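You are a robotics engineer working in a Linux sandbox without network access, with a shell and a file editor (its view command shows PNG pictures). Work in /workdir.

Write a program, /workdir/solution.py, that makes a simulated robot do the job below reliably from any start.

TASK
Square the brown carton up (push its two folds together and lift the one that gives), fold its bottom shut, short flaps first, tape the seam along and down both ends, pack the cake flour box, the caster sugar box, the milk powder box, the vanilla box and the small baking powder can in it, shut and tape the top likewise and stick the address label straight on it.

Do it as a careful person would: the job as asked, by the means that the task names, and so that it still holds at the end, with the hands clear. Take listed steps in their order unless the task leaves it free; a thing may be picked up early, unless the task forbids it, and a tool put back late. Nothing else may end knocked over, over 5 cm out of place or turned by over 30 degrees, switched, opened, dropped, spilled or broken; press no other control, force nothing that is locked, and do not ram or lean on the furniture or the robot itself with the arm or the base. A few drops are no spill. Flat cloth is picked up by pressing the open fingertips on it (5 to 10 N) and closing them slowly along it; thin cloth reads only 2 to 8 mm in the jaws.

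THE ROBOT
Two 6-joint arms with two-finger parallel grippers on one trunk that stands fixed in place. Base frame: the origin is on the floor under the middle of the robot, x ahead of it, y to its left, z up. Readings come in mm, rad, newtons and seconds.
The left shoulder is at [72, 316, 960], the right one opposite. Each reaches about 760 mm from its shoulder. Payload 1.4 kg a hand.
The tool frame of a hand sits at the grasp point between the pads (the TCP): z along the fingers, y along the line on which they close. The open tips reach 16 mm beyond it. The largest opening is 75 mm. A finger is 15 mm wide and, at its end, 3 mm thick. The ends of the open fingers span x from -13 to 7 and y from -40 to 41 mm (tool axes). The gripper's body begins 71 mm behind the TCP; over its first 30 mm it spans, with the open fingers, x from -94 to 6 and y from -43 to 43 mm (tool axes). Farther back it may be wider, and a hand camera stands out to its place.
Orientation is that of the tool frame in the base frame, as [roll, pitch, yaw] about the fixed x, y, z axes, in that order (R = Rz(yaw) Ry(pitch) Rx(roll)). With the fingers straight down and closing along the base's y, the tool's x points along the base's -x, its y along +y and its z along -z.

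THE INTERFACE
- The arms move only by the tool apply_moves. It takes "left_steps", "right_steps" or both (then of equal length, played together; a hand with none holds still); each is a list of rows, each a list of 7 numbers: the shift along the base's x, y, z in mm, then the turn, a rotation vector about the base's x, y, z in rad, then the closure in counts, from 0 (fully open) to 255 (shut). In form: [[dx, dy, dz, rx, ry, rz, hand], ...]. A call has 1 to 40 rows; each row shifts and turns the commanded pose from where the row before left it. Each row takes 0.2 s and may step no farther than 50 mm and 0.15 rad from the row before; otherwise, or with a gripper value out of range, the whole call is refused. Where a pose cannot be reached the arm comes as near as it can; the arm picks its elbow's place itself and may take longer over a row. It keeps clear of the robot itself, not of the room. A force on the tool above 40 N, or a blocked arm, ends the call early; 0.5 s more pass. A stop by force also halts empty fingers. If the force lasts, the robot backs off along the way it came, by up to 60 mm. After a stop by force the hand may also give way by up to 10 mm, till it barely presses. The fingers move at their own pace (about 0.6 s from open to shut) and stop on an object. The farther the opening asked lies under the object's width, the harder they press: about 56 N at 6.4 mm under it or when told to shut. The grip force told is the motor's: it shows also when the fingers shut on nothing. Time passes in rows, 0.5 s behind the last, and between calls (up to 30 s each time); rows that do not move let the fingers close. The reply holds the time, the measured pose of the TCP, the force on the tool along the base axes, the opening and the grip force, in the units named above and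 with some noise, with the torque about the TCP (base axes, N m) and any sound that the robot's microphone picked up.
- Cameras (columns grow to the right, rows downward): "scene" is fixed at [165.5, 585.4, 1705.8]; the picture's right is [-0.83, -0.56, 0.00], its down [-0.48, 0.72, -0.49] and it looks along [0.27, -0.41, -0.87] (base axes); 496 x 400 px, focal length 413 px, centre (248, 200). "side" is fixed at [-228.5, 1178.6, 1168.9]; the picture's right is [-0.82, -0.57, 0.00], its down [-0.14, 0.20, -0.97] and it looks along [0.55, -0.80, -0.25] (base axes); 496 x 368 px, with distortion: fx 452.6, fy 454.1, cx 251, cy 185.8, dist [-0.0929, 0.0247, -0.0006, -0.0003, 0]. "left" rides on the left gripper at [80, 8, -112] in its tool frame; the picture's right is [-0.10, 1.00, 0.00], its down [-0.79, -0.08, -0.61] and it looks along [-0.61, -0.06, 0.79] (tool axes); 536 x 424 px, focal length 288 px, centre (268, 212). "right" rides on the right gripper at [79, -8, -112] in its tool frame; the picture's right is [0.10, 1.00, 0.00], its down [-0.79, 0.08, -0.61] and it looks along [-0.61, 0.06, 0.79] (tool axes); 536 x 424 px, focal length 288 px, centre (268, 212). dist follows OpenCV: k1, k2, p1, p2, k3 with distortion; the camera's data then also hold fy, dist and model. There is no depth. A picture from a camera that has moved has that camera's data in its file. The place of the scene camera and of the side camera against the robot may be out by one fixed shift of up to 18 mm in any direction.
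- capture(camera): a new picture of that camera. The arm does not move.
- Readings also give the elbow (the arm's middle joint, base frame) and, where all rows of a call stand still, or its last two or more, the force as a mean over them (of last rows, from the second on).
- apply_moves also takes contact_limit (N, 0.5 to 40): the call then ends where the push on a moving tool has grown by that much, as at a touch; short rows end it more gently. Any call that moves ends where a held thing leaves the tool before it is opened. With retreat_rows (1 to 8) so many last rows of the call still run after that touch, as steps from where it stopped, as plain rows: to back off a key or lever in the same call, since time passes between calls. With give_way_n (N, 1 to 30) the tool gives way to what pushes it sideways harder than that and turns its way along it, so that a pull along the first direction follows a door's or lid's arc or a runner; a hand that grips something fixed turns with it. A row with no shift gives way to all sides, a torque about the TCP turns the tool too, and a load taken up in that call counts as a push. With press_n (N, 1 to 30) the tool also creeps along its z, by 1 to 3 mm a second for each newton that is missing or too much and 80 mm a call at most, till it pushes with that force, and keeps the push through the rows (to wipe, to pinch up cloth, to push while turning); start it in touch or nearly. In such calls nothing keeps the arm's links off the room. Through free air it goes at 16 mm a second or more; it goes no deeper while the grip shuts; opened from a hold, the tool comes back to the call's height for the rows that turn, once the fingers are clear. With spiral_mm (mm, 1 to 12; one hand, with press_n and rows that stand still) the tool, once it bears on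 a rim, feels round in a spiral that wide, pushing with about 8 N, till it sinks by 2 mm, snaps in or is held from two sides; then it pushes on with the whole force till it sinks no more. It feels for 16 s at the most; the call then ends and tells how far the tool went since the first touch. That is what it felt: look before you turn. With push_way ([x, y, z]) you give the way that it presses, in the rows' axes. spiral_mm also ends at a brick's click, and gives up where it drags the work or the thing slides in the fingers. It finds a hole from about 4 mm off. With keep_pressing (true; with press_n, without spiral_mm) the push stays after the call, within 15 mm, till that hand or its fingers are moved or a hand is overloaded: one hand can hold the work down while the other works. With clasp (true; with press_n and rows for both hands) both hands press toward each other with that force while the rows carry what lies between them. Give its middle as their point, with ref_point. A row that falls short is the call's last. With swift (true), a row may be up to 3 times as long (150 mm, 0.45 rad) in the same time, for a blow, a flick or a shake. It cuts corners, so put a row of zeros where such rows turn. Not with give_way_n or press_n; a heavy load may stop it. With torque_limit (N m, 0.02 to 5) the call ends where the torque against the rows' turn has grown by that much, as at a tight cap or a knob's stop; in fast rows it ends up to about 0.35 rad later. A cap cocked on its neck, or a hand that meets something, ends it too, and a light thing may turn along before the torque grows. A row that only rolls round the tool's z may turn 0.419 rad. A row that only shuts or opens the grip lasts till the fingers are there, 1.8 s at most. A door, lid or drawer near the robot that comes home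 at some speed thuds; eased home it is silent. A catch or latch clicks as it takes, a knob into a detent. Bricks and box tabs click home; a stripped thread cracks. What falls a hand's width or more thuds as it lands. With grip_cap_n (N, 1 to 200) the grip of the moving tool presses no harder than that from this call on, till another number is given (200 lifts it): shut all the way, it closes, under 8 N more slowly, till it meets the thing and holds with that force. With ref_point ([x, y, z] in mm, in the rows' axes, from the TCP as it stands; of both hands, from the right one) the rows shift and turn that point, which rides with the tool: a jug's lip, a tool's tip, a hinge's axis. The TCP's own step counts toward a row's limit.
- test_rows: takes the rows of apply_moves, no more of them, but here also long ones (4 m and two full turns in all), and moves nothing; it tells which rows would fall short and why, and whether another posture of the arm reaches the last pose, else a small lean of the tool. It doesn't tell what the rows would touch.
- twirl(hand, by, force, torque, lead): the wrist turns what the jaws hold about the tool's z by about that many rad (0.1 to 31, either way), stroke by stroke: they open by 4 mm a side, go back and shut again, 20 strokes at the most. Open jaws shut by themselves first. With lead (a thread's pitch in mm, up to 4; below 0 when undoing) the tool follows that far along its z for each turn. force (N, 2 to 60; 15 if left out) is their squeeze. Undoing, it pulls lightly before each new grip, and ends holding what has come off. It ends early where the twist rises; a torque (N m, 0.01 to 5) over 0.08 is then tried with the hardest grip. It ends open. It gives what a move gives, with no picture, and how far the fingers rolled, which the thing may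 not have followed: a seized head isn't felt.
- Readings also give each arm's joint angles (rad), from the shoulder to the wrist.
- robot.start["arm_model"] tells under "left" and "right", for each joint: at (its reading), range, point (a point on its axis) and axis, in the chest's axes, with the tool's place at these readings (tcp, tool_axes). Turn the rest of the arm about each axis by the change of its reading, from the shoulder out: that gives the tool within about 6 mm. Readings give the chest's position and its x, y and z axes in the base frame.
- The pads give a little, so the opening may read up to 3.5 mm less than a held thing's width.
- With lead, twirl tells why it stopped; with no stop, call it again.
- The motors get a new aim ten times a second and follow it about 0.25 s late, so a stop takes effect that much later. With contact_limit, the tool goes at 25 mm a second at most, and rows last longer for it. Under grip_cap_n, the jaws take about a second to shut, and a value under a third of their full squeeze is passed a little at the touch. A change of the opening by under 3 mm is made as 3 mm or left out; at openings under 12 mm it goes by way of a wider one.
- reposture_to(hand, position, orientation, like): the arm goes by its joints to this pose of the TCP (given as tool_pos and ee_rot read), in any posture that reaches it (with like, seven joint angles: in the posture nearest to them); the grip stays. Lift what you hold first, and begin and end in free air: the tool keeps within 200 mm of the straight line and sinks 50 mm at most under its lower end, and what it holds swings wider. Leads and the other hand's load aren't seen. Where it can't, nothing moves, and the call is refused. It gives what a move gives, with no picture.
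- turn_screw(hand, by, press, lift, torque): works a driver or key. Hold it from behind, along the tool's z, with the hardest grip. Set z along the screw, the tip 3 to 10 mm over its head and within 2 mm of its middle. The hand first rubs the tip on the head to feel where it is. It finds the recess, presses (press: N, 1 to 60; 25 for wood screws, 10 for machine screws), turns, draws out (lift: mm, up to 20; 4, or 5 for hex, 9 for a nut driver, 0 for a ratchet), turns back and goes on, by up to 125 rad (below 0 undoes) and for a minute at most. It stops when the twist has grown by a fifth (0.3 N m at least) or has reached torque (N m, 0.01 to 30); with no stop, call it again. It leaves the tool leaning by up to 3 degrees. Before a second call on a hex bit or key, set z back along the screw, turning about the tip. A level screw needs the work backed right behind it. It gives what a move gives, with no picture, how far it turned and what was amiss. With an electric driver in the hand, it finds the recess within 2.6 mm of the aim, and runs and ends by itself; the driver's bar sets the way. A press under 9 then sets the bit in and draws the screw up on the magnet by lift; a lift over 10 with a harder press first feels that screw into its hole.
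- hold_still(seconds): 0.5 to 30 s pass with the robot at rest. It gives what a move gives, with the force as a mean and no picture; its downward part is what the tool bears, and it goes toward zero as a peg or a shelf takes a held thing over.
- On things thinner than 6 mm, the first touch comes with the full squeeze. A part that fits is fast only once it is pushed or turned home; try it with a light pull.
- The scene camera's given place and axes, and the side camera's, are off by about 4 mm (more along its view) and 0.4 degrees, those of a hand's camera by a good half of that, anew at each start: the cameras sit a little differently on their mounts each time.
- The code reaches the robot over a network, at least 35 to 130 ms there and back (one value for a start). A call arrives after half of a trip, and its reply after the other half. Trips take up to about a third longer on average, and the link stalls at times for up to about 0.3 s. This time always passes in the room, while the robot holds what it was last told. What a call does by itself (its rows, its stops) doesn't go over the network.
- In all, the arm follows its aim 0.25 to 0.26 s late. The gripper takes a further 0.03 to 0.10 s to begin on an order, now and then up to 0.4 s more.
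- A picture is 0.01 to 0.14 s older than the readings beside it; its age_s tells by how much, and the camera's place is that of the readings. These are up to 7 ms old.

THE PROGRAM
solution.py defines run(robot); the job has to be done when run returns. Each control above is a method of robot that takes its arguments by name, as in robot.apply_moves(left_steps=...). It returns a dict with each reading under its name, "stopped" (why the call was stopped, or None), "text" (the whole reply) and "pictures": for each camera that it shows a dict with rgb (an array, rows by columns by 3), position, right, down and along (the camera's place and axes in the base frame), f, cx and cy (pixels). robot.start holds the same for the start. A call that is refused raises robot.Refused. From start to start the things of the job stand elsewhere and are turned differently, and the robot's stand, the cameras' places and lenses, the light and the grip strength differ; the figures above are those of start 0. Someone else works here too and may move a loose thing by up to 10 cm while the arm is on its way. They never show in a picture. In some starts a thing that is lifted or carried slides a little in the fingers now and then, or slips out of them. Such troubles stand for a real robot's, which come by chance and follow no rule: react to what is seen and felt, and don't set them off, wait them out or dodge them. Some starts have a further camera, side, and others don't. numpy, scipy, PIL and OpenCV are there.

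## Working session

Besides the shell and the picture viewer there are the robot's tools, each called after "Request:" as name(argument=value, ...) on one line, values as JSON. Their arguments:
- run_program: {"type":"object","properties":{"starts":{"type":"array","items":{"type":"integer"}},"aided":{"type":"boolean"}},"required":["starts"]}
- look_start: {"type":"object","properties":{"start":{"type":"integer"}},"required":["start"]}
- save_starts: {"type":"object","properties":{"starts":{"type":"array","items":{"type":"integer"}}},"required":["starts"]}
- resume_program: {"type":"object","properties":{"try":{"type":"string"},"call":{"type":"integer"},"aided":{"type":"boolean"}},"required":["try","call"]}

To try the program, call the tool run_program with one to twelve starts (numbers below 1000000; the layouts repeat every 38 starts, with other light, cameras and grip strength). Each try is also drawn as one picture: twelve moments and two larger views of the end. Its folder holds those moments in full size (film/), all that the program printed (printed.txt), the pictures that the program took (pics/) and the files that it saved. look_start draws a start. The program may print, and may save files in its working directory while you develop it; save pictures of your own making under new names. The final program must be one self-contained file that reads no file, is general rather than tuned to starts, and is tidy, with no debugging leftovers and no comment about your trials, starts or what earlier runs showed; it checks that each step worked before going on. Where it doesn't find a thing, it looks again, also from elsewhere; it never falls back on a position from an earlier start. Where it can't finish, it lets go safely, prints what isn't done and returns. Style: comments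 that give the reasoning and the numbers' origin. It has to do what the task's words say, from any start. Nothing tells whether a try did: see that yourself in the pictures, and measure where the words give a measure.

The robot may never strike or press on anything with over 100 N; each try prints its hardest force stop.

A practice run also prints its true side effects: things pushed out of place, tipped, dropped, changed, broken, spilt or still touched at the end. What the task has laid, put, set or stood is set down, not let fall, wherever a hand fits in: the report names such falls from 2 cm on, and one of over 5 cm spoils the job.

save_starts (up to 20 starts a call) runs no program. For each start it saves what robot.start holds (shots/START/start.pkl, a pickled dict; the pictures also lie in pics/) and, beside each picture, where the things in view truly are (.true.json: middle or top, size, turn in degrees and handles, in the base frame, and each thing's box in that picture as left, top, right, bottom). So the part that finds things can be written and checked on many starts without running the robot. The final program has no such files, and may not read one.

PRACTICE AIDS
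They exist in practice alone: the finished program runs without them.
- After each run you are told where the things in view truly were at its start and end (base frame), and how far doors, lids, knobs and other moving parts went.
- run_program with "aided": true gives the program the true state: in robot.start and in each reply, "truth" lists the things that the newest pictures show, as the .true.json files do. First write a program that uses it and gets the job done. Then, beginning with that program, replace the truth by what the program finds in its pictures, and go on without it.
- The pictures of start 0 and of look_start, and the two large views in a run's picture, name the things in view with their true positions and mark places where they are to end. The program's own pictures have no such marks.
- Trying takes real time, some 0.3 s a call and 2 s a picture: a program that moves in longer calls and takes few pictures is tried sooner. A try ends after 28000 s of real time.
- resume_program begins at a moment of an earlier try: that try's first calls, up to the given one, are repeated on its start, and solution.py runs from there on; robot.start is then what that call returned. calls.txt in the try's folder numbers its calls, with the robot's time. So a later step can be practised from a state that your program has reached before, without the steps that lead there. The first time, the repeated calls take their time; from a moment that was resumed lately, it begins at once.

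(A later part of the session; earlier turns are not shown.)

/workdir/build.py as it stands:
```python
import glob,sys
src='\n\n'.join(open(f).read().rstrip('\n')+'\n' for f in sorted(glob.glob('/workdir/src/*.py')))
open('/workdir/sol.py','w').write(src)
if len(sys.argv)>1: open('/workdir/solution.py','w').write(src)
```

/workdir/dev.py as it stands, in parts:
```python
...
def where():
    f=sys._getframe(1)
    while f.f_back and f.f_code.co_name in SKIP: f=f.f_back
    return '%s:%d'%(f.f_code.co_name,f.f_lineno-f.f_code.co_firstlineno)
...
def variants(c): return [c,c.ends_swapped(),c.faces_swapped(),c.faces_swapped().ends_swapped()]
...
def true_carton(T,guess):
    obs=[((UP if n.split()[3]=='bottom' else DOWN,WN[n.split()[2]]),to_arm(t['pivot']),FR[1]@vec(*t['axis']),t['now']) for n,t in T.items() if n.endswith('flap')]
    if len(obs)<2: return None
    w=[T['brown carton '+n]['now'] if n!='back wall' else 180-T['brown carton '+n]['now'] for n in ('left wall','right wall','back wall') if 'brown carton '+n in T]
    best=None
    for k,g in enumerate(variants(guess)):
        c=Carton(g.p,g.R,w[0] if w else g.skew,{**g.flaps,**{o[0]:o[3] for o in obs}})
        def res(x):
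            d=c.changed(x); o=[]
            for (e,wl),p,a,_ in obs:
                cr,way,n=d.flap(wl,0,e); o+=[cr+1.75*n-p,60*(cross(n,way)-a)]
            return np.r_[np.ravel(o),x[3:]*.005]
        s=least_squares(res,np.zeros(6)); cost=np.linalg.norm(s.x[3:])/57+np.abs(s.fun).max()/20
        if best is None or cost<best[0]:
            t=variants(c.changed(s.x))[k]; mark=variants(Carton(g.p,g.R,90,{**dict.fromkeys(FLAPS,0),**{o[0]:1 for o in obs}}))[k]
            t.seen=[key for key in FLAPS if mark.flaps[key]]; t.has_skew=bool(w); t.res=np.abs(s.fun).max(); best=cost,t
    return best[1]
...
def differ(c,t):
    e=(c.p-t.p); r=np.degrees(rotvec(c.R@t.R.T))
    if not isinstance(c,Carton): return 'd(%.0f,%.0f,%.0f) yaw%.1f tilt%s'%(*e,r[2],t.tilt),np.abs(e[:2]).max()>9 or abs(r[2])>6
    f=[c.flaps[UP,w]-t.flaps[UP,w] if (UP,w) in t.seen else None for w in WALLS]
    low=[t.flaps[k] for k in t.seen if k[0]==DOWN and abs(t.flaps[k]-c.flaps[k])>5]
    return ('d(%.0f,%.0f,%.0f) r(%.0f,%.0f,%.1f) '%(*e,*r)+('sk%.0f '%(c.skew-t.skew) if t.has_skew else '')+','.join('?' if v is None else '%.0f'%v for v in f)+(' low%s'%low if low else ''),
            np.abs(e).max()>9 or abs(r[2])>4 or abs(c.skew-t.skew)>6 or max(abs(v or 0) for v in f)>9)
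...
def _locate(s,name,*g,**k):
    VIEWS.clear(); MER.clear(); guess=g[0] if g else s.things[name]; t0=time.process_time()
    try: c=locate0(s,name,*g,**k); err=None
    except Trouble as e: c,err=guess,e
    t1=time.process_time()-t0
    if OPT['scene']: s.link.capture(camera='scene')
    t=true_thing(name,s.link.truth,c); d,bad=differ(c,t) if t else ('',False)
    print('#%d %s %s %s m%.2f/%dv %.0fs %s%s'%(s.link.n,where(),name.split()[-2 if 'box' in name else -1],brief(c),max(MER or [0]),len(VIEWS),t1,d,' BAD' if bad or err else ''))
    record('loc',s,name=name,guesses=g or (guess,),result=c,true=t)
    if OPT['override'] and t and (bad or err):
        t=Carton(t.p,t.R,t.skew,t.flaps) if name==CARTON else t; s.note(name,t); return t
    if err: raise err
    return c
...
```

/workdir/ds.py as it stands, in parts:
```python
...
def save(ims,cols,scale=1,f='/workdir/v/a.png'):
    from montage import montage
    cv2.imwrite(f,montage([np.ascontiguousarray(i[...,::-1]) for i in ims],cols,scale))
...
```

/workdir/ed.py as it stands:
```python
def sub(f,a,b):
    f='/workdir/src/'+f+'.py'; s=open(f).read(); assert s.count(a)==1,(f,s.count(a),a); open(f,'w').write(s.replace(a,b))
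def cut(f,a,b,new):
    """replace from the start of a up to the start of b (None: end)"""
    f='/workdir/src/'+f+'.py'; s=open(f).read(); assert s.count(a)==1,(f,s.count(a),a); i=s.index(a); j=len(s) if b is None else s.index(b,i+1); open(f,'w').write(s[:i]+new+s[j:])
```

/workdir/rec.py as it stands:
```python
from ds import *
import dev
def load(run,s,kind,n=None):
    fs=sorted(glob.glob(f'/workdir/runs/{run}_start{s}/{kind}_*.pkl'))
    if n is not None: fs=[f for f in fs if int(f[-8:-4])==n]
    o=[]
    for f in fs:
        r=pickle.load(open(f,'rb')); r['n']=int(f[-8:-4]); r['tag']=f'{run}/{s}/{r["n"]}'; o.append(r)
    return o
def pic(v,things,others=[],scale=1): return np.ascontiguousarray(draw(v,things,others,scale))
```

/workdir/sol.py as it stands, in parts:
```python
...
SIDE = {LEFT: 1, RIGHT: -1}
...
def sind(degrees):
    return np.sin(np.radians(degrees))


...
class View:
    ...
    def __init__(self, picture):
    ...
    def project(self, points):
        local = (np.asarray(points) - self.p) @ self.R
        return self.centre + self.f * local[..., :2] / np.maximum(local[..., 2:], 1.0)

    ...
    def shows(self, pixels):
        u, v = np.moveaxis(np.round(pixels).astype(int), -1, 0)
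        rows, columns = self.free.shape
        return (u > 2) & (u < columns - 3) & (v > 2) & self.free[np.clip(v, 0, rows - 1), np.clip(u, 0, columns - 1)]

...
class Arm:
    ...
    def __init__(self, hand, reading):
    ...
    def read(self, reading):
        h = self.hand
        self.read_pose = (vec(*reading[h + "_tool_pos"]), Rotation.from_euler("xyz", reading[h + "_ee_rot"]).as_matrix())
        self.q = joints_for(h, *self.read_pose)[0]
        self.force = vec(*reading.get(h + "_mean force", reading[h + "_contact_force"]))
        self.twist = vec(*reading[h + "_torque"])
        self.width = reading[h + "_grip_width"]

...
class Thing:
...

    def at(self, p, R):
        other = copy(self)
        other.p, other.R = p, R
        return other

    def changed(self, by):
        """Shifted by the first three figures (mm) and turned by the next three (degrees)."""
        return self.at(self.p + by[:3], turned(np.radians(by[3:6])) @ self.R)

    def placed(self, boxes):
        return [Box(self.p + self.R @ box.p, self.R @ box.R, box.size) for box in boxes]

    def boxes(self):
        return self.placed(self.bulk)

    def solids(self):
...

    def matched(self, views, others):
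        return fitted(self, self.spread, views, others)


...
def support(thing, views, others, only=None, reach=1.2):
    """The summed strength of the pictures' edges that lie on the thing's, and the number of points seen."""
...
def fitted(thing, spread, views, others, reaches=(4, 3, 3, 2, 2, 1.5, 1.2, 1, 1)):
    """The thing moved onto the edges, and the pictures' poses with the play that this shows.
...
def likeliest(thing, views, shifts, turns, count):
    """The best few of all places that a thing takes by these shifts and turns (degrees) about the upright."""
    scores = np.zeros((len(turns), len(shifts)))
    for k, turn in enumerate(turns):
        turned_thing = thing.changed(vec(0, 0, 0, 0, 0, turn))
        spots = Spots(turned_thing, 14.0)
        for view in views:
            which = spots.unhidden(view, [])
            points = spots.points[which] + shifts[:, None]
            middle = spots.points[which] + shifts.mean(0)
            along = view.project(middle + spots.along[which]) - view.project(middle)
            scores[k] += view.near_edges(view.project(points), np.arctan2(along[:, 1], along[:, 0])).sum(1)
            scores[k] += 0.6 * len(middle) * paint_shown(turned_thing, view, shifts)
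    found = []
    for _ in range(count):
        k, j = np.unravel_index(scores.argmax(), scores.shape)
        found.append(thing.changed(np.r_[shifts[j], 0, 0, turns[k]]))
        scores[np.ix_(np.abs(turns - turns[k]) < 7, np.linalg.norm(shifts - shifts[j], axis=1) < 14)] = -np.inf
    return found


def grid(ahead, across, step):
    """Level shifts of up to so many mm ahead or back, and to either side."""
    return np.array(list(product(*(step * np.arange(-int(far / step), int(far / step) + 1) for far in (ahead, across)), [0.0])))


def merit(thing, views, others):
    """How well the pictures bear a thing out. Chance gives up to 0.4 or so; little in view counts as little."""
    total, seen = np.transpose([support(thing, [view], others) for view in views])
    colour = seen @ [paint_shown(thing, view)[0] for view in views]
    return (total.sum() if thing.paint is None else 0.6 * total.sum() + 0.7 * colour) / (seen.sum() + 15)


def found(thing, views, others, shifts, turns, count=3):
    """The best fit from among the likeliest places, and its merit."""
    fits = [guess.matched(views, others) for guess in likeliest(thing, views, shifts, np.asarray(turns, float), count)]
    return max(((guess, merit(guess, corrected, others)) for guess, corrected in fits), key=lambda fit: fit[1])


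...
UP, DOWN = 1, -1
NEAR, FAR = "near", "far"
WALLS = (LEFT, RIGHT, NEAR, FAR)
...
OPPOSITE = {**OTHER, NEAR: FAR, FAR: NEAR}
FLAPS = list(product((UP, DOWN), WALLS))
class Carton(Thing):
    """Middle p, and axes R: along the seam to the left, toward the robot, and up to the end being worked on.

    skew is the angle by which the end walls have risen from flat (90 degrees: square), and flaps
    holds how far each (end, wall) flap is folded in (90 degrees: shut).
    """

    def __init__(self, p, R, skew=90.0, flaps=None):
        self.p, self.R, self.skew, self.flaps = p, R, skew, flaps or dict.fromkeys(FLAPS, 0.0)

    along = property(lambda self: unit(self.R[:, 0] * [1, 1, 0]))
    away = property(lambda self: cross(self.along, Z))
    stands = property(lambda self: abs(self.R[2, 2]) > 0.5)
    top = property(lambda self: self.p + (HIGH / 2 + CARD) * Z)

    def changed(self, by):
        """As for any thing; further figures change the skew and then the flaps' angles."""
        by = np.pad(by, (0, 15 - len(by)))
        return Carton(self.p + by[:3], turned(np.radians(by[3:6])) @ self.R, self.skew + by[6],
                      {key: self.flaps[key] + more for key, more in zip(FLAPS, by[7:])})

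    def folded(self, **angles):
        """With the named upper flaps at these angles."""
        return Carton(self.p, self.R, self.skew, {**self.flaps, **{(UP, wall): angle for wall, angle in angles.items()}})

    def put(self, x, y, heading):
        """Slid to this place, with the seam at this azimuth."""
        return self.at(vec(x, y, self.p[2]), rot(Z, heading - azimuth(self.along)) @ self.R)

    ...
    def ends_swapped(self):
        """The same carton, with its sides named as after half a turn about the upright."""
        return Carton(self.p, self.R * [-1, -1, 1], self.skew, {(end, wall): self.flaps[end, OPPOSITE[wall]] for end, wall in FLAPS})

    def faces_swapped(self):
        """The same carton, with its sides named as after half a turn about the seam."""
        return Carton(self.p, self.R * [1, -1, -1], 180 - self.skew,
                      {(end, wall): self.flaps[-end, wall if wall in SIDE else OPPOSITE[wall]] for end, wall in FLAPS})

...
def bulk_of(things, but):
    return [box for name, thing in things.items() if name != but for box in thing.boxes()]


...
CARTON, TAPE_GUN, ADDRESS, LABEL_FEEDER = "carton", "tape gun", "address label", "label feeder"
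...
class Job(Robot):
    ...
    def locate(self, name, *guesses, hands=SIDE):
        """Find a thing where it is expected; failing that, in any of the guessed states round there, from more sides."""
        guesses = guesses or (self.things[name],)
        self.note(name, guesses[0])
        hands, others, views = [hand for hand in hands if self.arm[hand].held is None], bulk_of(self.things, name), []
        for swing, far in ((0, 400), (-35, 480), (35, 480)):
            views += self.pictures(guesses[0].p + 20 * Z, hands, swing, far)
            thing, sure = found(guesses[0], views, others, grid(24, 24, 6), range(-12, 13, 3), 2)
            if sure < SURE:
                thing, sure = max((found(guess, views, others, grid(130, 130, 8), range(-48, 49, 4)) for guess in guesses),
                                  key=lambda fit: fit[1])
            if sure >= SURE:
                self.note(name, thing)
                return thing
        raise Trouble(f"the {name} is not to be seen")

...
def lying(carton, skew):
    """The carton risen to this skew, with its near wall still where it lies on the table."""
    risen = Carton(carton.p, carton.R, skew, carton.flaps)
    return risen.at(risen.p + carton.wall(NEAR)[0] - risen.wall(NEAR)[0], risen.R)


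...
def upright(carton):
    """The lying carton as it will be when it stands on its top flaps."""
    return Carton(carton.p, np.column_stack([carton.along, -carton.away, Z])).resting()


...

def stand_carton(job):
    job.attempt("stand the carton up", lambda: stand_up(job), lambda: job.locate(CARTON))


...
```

```bash
cd /workdir && export OPENBLAS_NUM_THREADS=1 && cat > reloc.py <<'EOF'
# re-run the first-stage search of locate on saved carton records
from rec import *
import sol
def recs(runs,stands=True):
    for run in runs:
        for d in sorted(glob.glob(f'/workdir/runs/{run}_start*')):
            for r in load(run,d.split('start')[-1],'loc'):
                if r['name']==CARTON and r['true'] is not None and r['guesses'][0].stands==stands and r['views']: yield r
def tc(r): t=r['true']; return Carton(t.p,t.R,t.skew,t.flaps)
EOF
python3 - <<'EOF'
from reloc import *
for r in recs(['069','071']):
    if r['n'] not in (109,110,94,123,107,215,288,197,322,167,151,334,367): continue
    views=r['views'][:2]; o=bulk_of(r['things'],CARTON)
    c,v=fitted(tc(r),(5,5,2,.7,.7,3,4,4,4,4,4,2,2,2,2),views,o,(3,2,2,1.5,1.2,1))
    c0,v0=fitted(r['result'],(5,5,2,.7,.7,3,4,4,4,4,4,2,2,2,2),views,o,(1.5,1.2,1))
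    print(r['tag'],'res m%.2f'%merit(c0,v0,o),'| true m%.2f'%merit(c,v,o),dev.differ(c,r['true'])[0],'| guess',dev.differ(r['guesses'][0],r['true'])[0])
EOF
```

```text
069/3/109 res m0.42 | true m0.65 d(4,4,-2) r(0,1,0.2) sk-0 -1,-0,-0,-1 | guess d(1,-14,-1) r(0,-0,0.8) sk7 -1,0,-0,2
069/3/123 res m0.58 | true m0.60 d(4,3,-4) r(0,0,-0.1) sk0 -0,0,2,-4 | guess d(-5,-2,0) r(-0,-0,-2.3) sk-2 5,6,2,0
071/10/110 res m0.50 | true m0.65 d(4,0,-1) r(-0,0,-0.2) sk0 -0,-1,1,-0 | guess d(-6,-6,-1) r(0,-0,-0.2) sk5 -1,0,-0,1
071/10/123 res m0.56 | true m0.59 d(3,-1,-2) r(-0,-0,-0.1) sk0 1,1,3,-3 | guess d(-5,-4,-0) r(0,0,-0.7) sk-0 8,-0,1,2
071/10/167 res m0.52 | true m0.54 d(3,1,-1) r(-0,1,0.1) sk0 -1,-2,-4,0 | guess d(-5,-1,-2) r(-0,1,0.3) sk0 0,-3,3,3
071/10/215 res m0.52 | true m0.55 d(3,-1,-3) r(-0,-0,-0.7) sk0 0,0,-1,-1 | guess d(3,1,-2) r(-0,1,0.1) sk0 -1,-1,-0,-0
071/10/288 res m0.51 | true m0.49 d(3,-1,-3) r(-0,-0,-0.5) sk1 0,0,-4,-2 | guess d(-1,-0,0) r(0,-0,-0.1) sk0 -1,-0,-0,-0
071/10/322 res m0.57 | true m0.56 d(0,-3,2) r(-0,1,-0.4) sk-0 -1,-2,-1,-1 | guess d(-3,3,-0) r(-0,1,7.4) sk0 0,-1,3,0
071/10/334 res m0.58 | true m0.57 d(2,-0,1) r(-0,0,0.1) sk0 1,-2,0,0 | guess d(-11,-4,2) r(-1,1,-6.0) sk-0 -9,-11,1,-1
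071/17/110 res m0.44 | true m0.65 d(4,2,-1) r(0,0,0.2) sk-0 -1,0,0,-1 | guess d(-4,-33,-1) r(0,-0,3.8) sk20 -1,0,0,2
071/17/123 res m0.45 | true m0.57 d(3,-1,-1) r(-0,0,-0.2) sk0 1,-1,-1,-3 | guess d(37,111,-0) r(-0,0,-33.4) sk3 83,74,1,4
071/5/94 res m0.46 | true m0.61 d(2,0,-1) r(-0,1,0.1) sk-0 -1,-0,0,0 | guess d(-2,-16,-1) r(0,-0,1.4) sk10 -1,0,-0,1
071/5/107 res m0.56 | true m0.58 d(1,1,-2) r(0,-0,0.2) sk-0 1,1,2,-4 | guess d(-10,4,-0) r(-0,0,-2.1) sk-5 -2,-2,2,3
071/5/123 res m0.55 | true m0.56 d(1,1,-2) r(0,1,0.2) sk-0 1,0,1,-3 | guess d(1,1,-1) r(0,-0,-0.1) sk-0 6,9,-4,-2
071/5/151 res m0.52 | true m0.51 d(1,-0,-2) r(-1,1,-0.0) sk1 -2,-1,-2,1 | guess d(-5,-2,-3) r(-0,1,-0.1) sk1 -1,-1,3,3
071/5/197 res m0.51 | true m0.52 d(3,-0,-4) r(0,-0,-0.1) sk0 0,-1,-2,-1 | guess d(1,-2,-2) r(-1,1,0.1) sk1 1,1,11,11
071/5/322 res m0.49 | true m0.46 d(3,2,-3) r(0,1,0.1) sk-0 0,0,-1,-0 | guess d(0,0,-0) r(0,0,0.0) sk-0 0,0,-0,-0
071/5/367 res m0.52 | true m0.56 d(0,0,-1) r(0,0,0.3) sk-1 -2,1,1,-0 | guess d(-9,-1,-1) r(0,1,-5.1) sk0 -9,-10,0,-1
```

```bash
cd /workdir && export OPENBLAS_NUM_THREADS=1 && python3 - <<'EOF'
from reloc import *
A=np.arange(-44,105,4.0)
for r in recs(['071']):
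    if r['n'] not in (110,123,139,155,167,215,243,288,197,247,322,151,334,391): continue
    views=r['views'][:2]; o=bulk_of(r['things'],CARTON)
    c,v=fitted(tc(r),(5,5,2,.7,.7,3,4,4,4,4,4,2,2,2,2),views,o,(3,2,2,1.5,1.2,1))
    out=[]
    for k,w in enumerate(WALLS):
        S=np.array([support(c.folded(**{w:a}),v,o,range(12*k,12*k+12),2.0) for a in A]); t=r['true'].flaps[UP,w]; s=S[:,0]-.3*S[:,1]
        near=np.abs(A-t)<=5; far=np.abs(A-t)>12; i=np.flatnonzero(near)[s[near].argmax()]; j=np.flatnonzero(far)[s[far].argmax()]
        out.append('%3.0f:%3.0f/%3.0f x%3.0f:%3.0f/%3.0f'%(t,s[i],S[i,1],A[j],s[j],S[j,1]))
    print('%-10s'%r['tag'],' | '.join(out))
EOF
```

```text
071/10/110   1: 29/ 84 x 88: -2/ 21 |   0: 30/ 83 x-20:  2/ 98 |   0: 62/155 x 56:  0/106 |  -1: 40/ 77 x100: 19/ 83
071/10/123  84: 15/ 26 x 40:  7/ 53 |  92: 21/ 38 x-12:  4/ 91 |  -1: 49/166 x104: -3/ 71 |  -2: 45/109 x 48: 20/104
071/10/139  87: 13/ 23 x104: -1/ 14 |  91: 15/ 25 x104: -1/ 19 |  40: 61/207 x 52: 21/159 |  -2: 44/110 x 52: 25/138
071/10/155  87:  4/ 14 x100:  0/ 12 |  91:  3/ 15 x104: -0/ 11 |  39: 59/178 x 24: 37/208 |  29: 35/104 x 52: 18/134
071/10/167  88:  4/ 14 x100:  0/ 12 |  91:  4/ 13 x104: -1/ 11 |  47: 47/155 x 32: 39/179 |  47: 38/111 x 68: 25/110
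071/10/215  91:  0/  0 x-12:  0/114 |  91:  0/  0 x104:  0/  0 |  90: 21/ 92 x 76: 27/164 |  90: 21/ 73 x 76: 37/198
071/10/243  90:  0/  0 x104:  0/  0 |  91:  0/  0 x104:  0/  0 |  90: 21/ 72 x 76: 39/176 |  90: 20/ 92 x 68: 36/154
071/10/288  91:  0/  0 x104:  0/  0 |  90:  0/  0 x104:  0/  0 |  90: 22/102 x 72: 31/165 |  90: 20/ 82 x 76: 52/196
071/10/322   0: 26/ 78 x-44:  5/100 |   2: 39/104 x 96: -2/ 46 | -11: 51/166 x-32: 13/194 |  -8: 48/106 x104: 19/136
071/10/334 -15: 23/ 83 x-44:  6/ 95 | -13: 38/ 95 x 88: -4/ 42 | -11: 41/166 x104:  4/117 |  -8: 42/107 x104: 17/155
071/10/391 -20: 42/114 x-36:  3/124 | -17: 42/ 99 x-32:  8/121 | -11: 34/166 x 92: -2/140 |  -8: 31/ 99 x 88: 11/188
071/17/110   1: 30/ 74 x-44:  0/ 79 |   0: 32/ 74 x100:  0/ 23 |   0: 65/163 x 96:  4/124 |  -2: 47/ 88 x 88:  6/103
071/17/123   9: 24/ 87 x 76: -2/ 55 |  17: 52/108 x 56: -4/ 87 |  -1: 15/104 x 96: -1/ 67 |  -6: 38/140 x 84:  0/148
071/5/123   89: 11/ 23 x104: -1/ 16 |  87: 14/ 26 x104: -2/ 18 |  40: 51/211 x 28: 14/213 |  -4: 37/111 x 48: 20/133
071/5/139   89:  2/ 19 x104:  1/ 15 |  88:  8/ 26 x100: -1/ 26 |  40: 50/214 x 28: 15/214 |  28: 40/101 x 48: 19/136
071/5/151   89:  4/ 22 x104:  1/ 15 |  89:  4/ 21 x104: -2/ 21 |  47: 47/175 x 32: 31/201 |  47: 52/132 x 68: 18/145
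071/5/197   89:  0/  0 x-20:  4/110 |  89:  0/  1 x104:  0/  0 |  79: 55/164 x 44: 36/180 |  79: 62/187 x 92: 14/ 70
071/5/247   90:  0/  0 x104:  0/  0 |  90:  0/  0 x104:  0/  0 |  90: 20/157 x 76: 14/159 |  90: 17/ 73 x104: 11/ 45
071/5/322   90:  0/  0 x104:  0/  0 |  90:  0/  0 x104:  0/  0 |  90:  1/ 94 x 28: 27/207 |  90: 15/ 71 x 76: 33/189
```

```bash
cd /workdir && export OPENBLAS_NUM_THREADS=1 && cat > /tmp/e.py <<'EOF'
from ed import *
cut('d_carton','    def __init__(self, p, R, skew','    along = property','''    def __init__(self, p, R, skew=90.0):
        self.p, self.R, self.skew, self.flaps, self.taped = p, R, skew, dict.fromkeys(FLAPS, 0.0), ()

''')
sub('d_carton','holds how far each (end, wall) flap is folded in (90 degrees: shut).','holds how far each (end, wall) flap is folded in (90 degrees: shut). taped names the ends that are.')
cut('d_carton','    def changed(self, by):','    def put(self','''    def changed(self, by):
        """As for any thing; further figures change the skew and then the flaps' angles."""
        by = np.pad(by, (0, 15 - len(by)))
        return super().changed(by).but(skew=self.skew + by[6], flaps={key: self.flaps[key] + more for key, more in zip(FLAPS, by[7:])})

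    def folded(self, **angles):
        """With the named upper flaps at these angles."""
        return self.but(flaps={**self.flaps, **{(UP, wall): angle for wall, angle in angles.items()}})

''')
sub('d_carton','''        return Carton(self.p, self.R * [-1, -1, 1], self.skew, {(end, wall): self.flaps[end, OPPOSITE[wall]] for end, wall in FLAPS})''',
'''        return self.but(R=self.R * [-1, -1, 1], flaps={(end, wall): self.flaps[end, OPPOSITE[wall]] for end, wall in FLAPS})''')
sub('d_carton','''        return Carton(self.p, self.R * [1, -1, -1], 180 - self.skew,
                      {(end, wall): self.flaps[-end, wall if wall in SIDE else OPPOSITE[wall]] for end, wall in FLAPS})''',
'''        return self.but(R=self.R * [1, -1, -1], skew=180 - self.skew, taped=tuple(-end for end in self.taped),
                        flaps={(end, wall): self.flaps[-end, wall if wall in SIDE else OPPOSITE[wall]] for end, wall in FLAPS})''')
sub('d_carton','''    top = property(''','''    # Short flaps that are folded in keep the walls square; without them the carton shears at a touch.
    firm = property(lambda self: any(min(self.flaps[end, hand] for hand in SIDE) > 45 for end in (UP, DOWN)))
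    top = property(''')
cut('d_carton','    def matched(',None,'''    def variants(self):
        return [self.but(skew=self.skew + more) for more in ((0, -8, 8, -16, 16) if self.stands and not self.firm else (0,))]

    def matched(self, views, others):
        if not self.stands:
            return fitted(self, (10, 10, 2 + 4 * abs(sind(2 * self.skew)), 0, 0, 6, 0.1 * (self.skew - 2)), views, others)
        return fitted(self, (8, 8, 2, 0, 0, 4, 5), views, others, (4, 3, 2, 1.5))

    def refined(self, views, corrected, others):
        """The card's two faces give twin edges, so the fit is also begun 6 mm off. Flaps spring back by
        amounts that differ, so each loose upper one is tried at all angles, with a bonus for the expected one."""
        if not self.stands:
            return self, corrected
        starts = (self.changed(np.r_[6 * way, 0, 0, 0]) for way in (self.along, self.away, -self.along, -self.away))
        carton, corrected = max([(self, corrected), *(start.matched(views, others) for start in starts)], key=lambda fit: merit(*fit, others))
        for k, wall in enumerate(() if UP in self.taped else WALLS):
            def score(angle):
                total, seen = support(carton.folded(**{wall: angle}), corrected, others, range(12 * k, 12 * k + 12), 2.0)
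                return total - 0.33 * seen + 8 * (abs(angle - self.flaps[UP, wall]) < 12)
            carton = carton.folded(**{wall: max(np.arange(-44, 105, 4.0), key=score)})
        flaps = [(4 if end == UP else 2) * (end not in self.taped) for end, _ in FLAPS]
        return fitted(carton, (5, 5, 2, 0.7, 0.7, 3, 4, *flaps), views, others, (3, 2, 2, 1.5, 1.2, 1))
''')
cut('c_sight','    def at(self, p, R):','    def changed(','''    def but(self, **changes):
        other = copy(self)
        vars(other).update(changes)
        return other

    def at(self, p, R):
        return self.but(p=p, R=R)

''')
sub('c_sight','''    def matched(self, views, others):
        return fitted(self, self.spread, views, others)
''','''    def variants(self):
        return [self]

    def matched(self, views, others):
        return fitted(self, self.spread, views, others)

    def refined(self, views, corrected, others):
        return self, corrected
''')
sub('c_sight','''"""The best few of all places that a thing takes by these shifts and turns (degrees) about the upright."""''','''"""The best few, with their scores, of all places that a thing takes by these shifts and turns (degrees) about the upright."""''')
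sub('c_sight','found.append(thing.changed(np.r_[shifts[j], 0, 0, turns[k]]))','found.append((scores[k, j], thing.changed(np.r_[shifts[j], 0, 0, turns[k]])))')
cut('c_sight','    fits = [guess.matched',None,'''    guesses = [guess for variant in thing.variants() for guess in likeliest(variant, views, shifts, np.asarray(turns, float), count)]
    fits = [guess.matched(views, others) for _, guess in sorted(guesses, key=lambda pair: -pair[0])[:count]]
    best, corrected = max(fits, key=lambda fit: merit(*fit, others))
    best, corrected = best.refined(views, corrected, others)
    return best, merit(best, corrected, others)
''')
sub('h_erect','risen = Carton(carton.p, carton.R, skew, carton.flaps)','risen = carton.but(skew=skew)')
sub('g_job','grid(24, 24, 6), range(-12, 13, 3), 2)','grid(36, 36, 6), range(-12, 13, 3))')
s=open('/workdir/dev.py').read()
s=s.replace("c=Carton(g.p,g.R,w[0] if w else g.skew,{**g.flaps,**{o[0]:o[3] for o in obs}})","c=g.but(skew=w[0] if w else g.skew,flaps={**g.flaps,**{o[0]:o[3] for o in obs}})")
s=s.replace("mark=variants(Carton(g.p,g.R,90,{**dict.fromkeys(FLAPS,0),**{o[0]:1 for o in obs}}))[k]","mark=variants(g.but(flaps={**dict.fromkeys(FLAPS,0),**{o[0]:1 for o in obs}}))[k]")
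s=s.replace("t=Carton(t.p,t.R,t.skew,t.flaps) if name==CARTON else t; s.note","s.note")
open('/workdir/dev.py','w').write(s)
EOF
python3 - < /tmp/e.py; python3 build.py; grep -n "Carton(" sol.py mock.py | cut -c1-150
cat >> reloc.py <<'EOF'
def fix(c):
    if not hasattr(c,'taped'): c.taped=(UP,)*(c.flaps[UP,NEAR]>84)+(DOWN,)*(c.flaps[DOWN,NEAR]>84)
    return c
def test(runs,part,jit=0,show=False):
    rng=np.random.default_rng(1); bad=n=0; t0=time.time(); E=[]
    for r in list(recs(runs))[part::2]:
        views=r['views'][:2]; o=bulk_of(r['things'],CARTON); g=fix(r['guesses'][0])
        if jit: g=fix(r['true']).but(flaps=g.flaps,taped=g.taped).changed(rng.uniform(-1,1,7)*[25,25,2,0,0,9,3 if g.firm else 15])
        c,m=found(g,views,o,grid(36,36,6),range(-12,13,3)); d,b=dev.differ(c,r['true']); n+=1; bad+=b; E.append(m)
        if b or show: print(r['tag'],'m%.2f'%m,d)
    print(bad,'bad of',n,'%.1fs each'%((time.time()-t0)/n),'merit',np.round(np.percentile(E,[0,10,50]),2)*100)
EOF
sed -i 's/^def tc.*/def tc(r): return fix(r["true"])/' reloc.py
sed -i 's/c.taped=(UP,)\*(c.flaps\[UP,NEAR\]>84)+(DOWN,)\*(c.flaps\[DOWN,NEAR\]>84)/c.taped=tuple(e for e in (UP,DOWN) if c.flaps[e,NEAR]>84)/' reloc.py
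for p in 0 1; do python3 -c "
from reloc import *
test(['069','071'],$p); test(['069','071'],$p,1)" > v/m$p.txt 2>&1 & done; wait; cat v/m0.txt v/m1.txt
```

```text
sol.py:1047:class Carton(Thing):
sol.py:1186:    return Carton(vec(450, 20, TABLE + CARD + WIDE / 2 * sind(2)), np.column_stack([Y, -Z, -X]), 2.0)
sol.py:1665:    return Carton(carton.p, np.column_stack([carton.along, -carton.away, Z])).resting()
071/17/123 m0.20 d(0,121,0) r(0,-0,-41.8) sk1 -2,81,3,5
1 bad of 22 1.3s each merit [20. 51. 55.]
071/5/202 m0.54 d(1,0,-1) r(0,1,0.4) sk-2 -1,-1,-46,1
1 bad of 22 1.3s each merit [45. 51. 54.]
071/5/197 m0.49 d(2,-2,-1) r(0,1,0.7) sk0 1,1,11,11
1 bad of 21 1.3s each merit [49. 51. 55.]
071/5/197 m0.47 d(3,-2,-1) r(0,1,0.5) sk0 1,1,11,11
1 bad of 21 1.2s each merit [47. 50. 54.]
```

```bash
cd /workdir && export OPENBLAS_NUM_THREADS=1 && cat >> reloc.py <<'EOF'
def unfolded(c,v):
    # the top with both end walls folded up beside it
    s,a=np.meshgrid(np.arange(190,-190,-1.),np.arange(80,-80,-1.)); h=113.5
    P=c.top+np.clip(s,-h,h)[...,None]*c.along+a[...,None]*c.away-np.maximum(np.abs(s)-h,0)[...,None]*Z
    uv=v.project(P).astype(np.float32); im=cv2.remap(v.rgb,uv[...,0],uv[...,1],cv2.INTER_CUBIC)
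    n=np.where((np.abs(s)>h)[...,None],np.sign(s)[...,None]*c.along,Z); ok=(((v.p-P)*n).sum(-1)>0)&v.shows(uv)
    return im*ok[...,None]
EOF
python3 - <<'EOF'
from reloc import *
ims=[]
for s,n in ((10,215),(10,288),(5,197),(5,247),(5,322)):
    r=load('071',s,'loc',n)[0]; o=bulk_of(r['things'],CARTON)
    c,vs=fitted(tc(r),(5,5,2,.7,.7,3,4),r['views'][:2],o,(3,2,2,1.5,1.2,1))
    for v in vs:
        im=unfolded(c,v); ims.append(im); f=lambda p:np.median(p.reshape(-1,3),0)
        print(s,n,v.hand,v.p,'tape',f(im[65:95,200:280]),'card',f(im[20:45,200:280]),'wall',f(im[65:95,320:345]),f(im[20:45,320:345]))
save(ims,4,1.0)
EOF
```

```text
10 215 left [ 242.4  102.2 1168.5] tape [195. 134.  73.] card [0. 0. 0.] wall [0. 0. 0.] [0. 0. 0.]
10 215 right [ 297.5 -232.5 1114.8] tape [222. 147.  60.] card [213. 173. 126.] wall [192. 134.  76.] [176. 137.  97.]
10 288 left [ 237.6  101.3 1171.8] tape [208. 143.  78.] card [0. 0. 0.] wall [0. 0. 0.] [0. 0. 0.]
10 288 right [ 292.9 -235.4 1119.5] tape [243. 162.  67.] card [238. 193. 143.] wall [209. 146.  83.] [186. 147. 103.]
5 197 left [ 174.   158.  1167.3] tape [240. 200. 151.] card [223. 183. 134.] wall [0. 0. 0.] [0. 0. 0.]
5 197 right [ 291.6 -171.8 1169. ] tape [253. 173.  98.] card [244. 188. 132.] wall [213. 153.  95.] [202. 156. 110.]
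5 247 left [ 170.3  155.  1168.4] tape [252. 180.  98.] card [229. 190. 141.] wall [0. 0. 0.] [0. 0. 0.]
5 247 right [ 269.7 -208.7 1111.4] tape [234. 149.  57.] card [225. 175. 123.] wall [202. 137.  78.] [191. 137.  81.]
5 322 left [ 177.8  157.8 1169.5] tape [252. 180.  99.] card [0. 0. 0.] wall [0. 0. 0.] [0. 0. 0.]
5 322 right [ 278.7 -203.  1116. ] tape [250. 159.  61.] card [245. 192. 136.] wall [209. 136.  70.] [192. 146.  98.]
```

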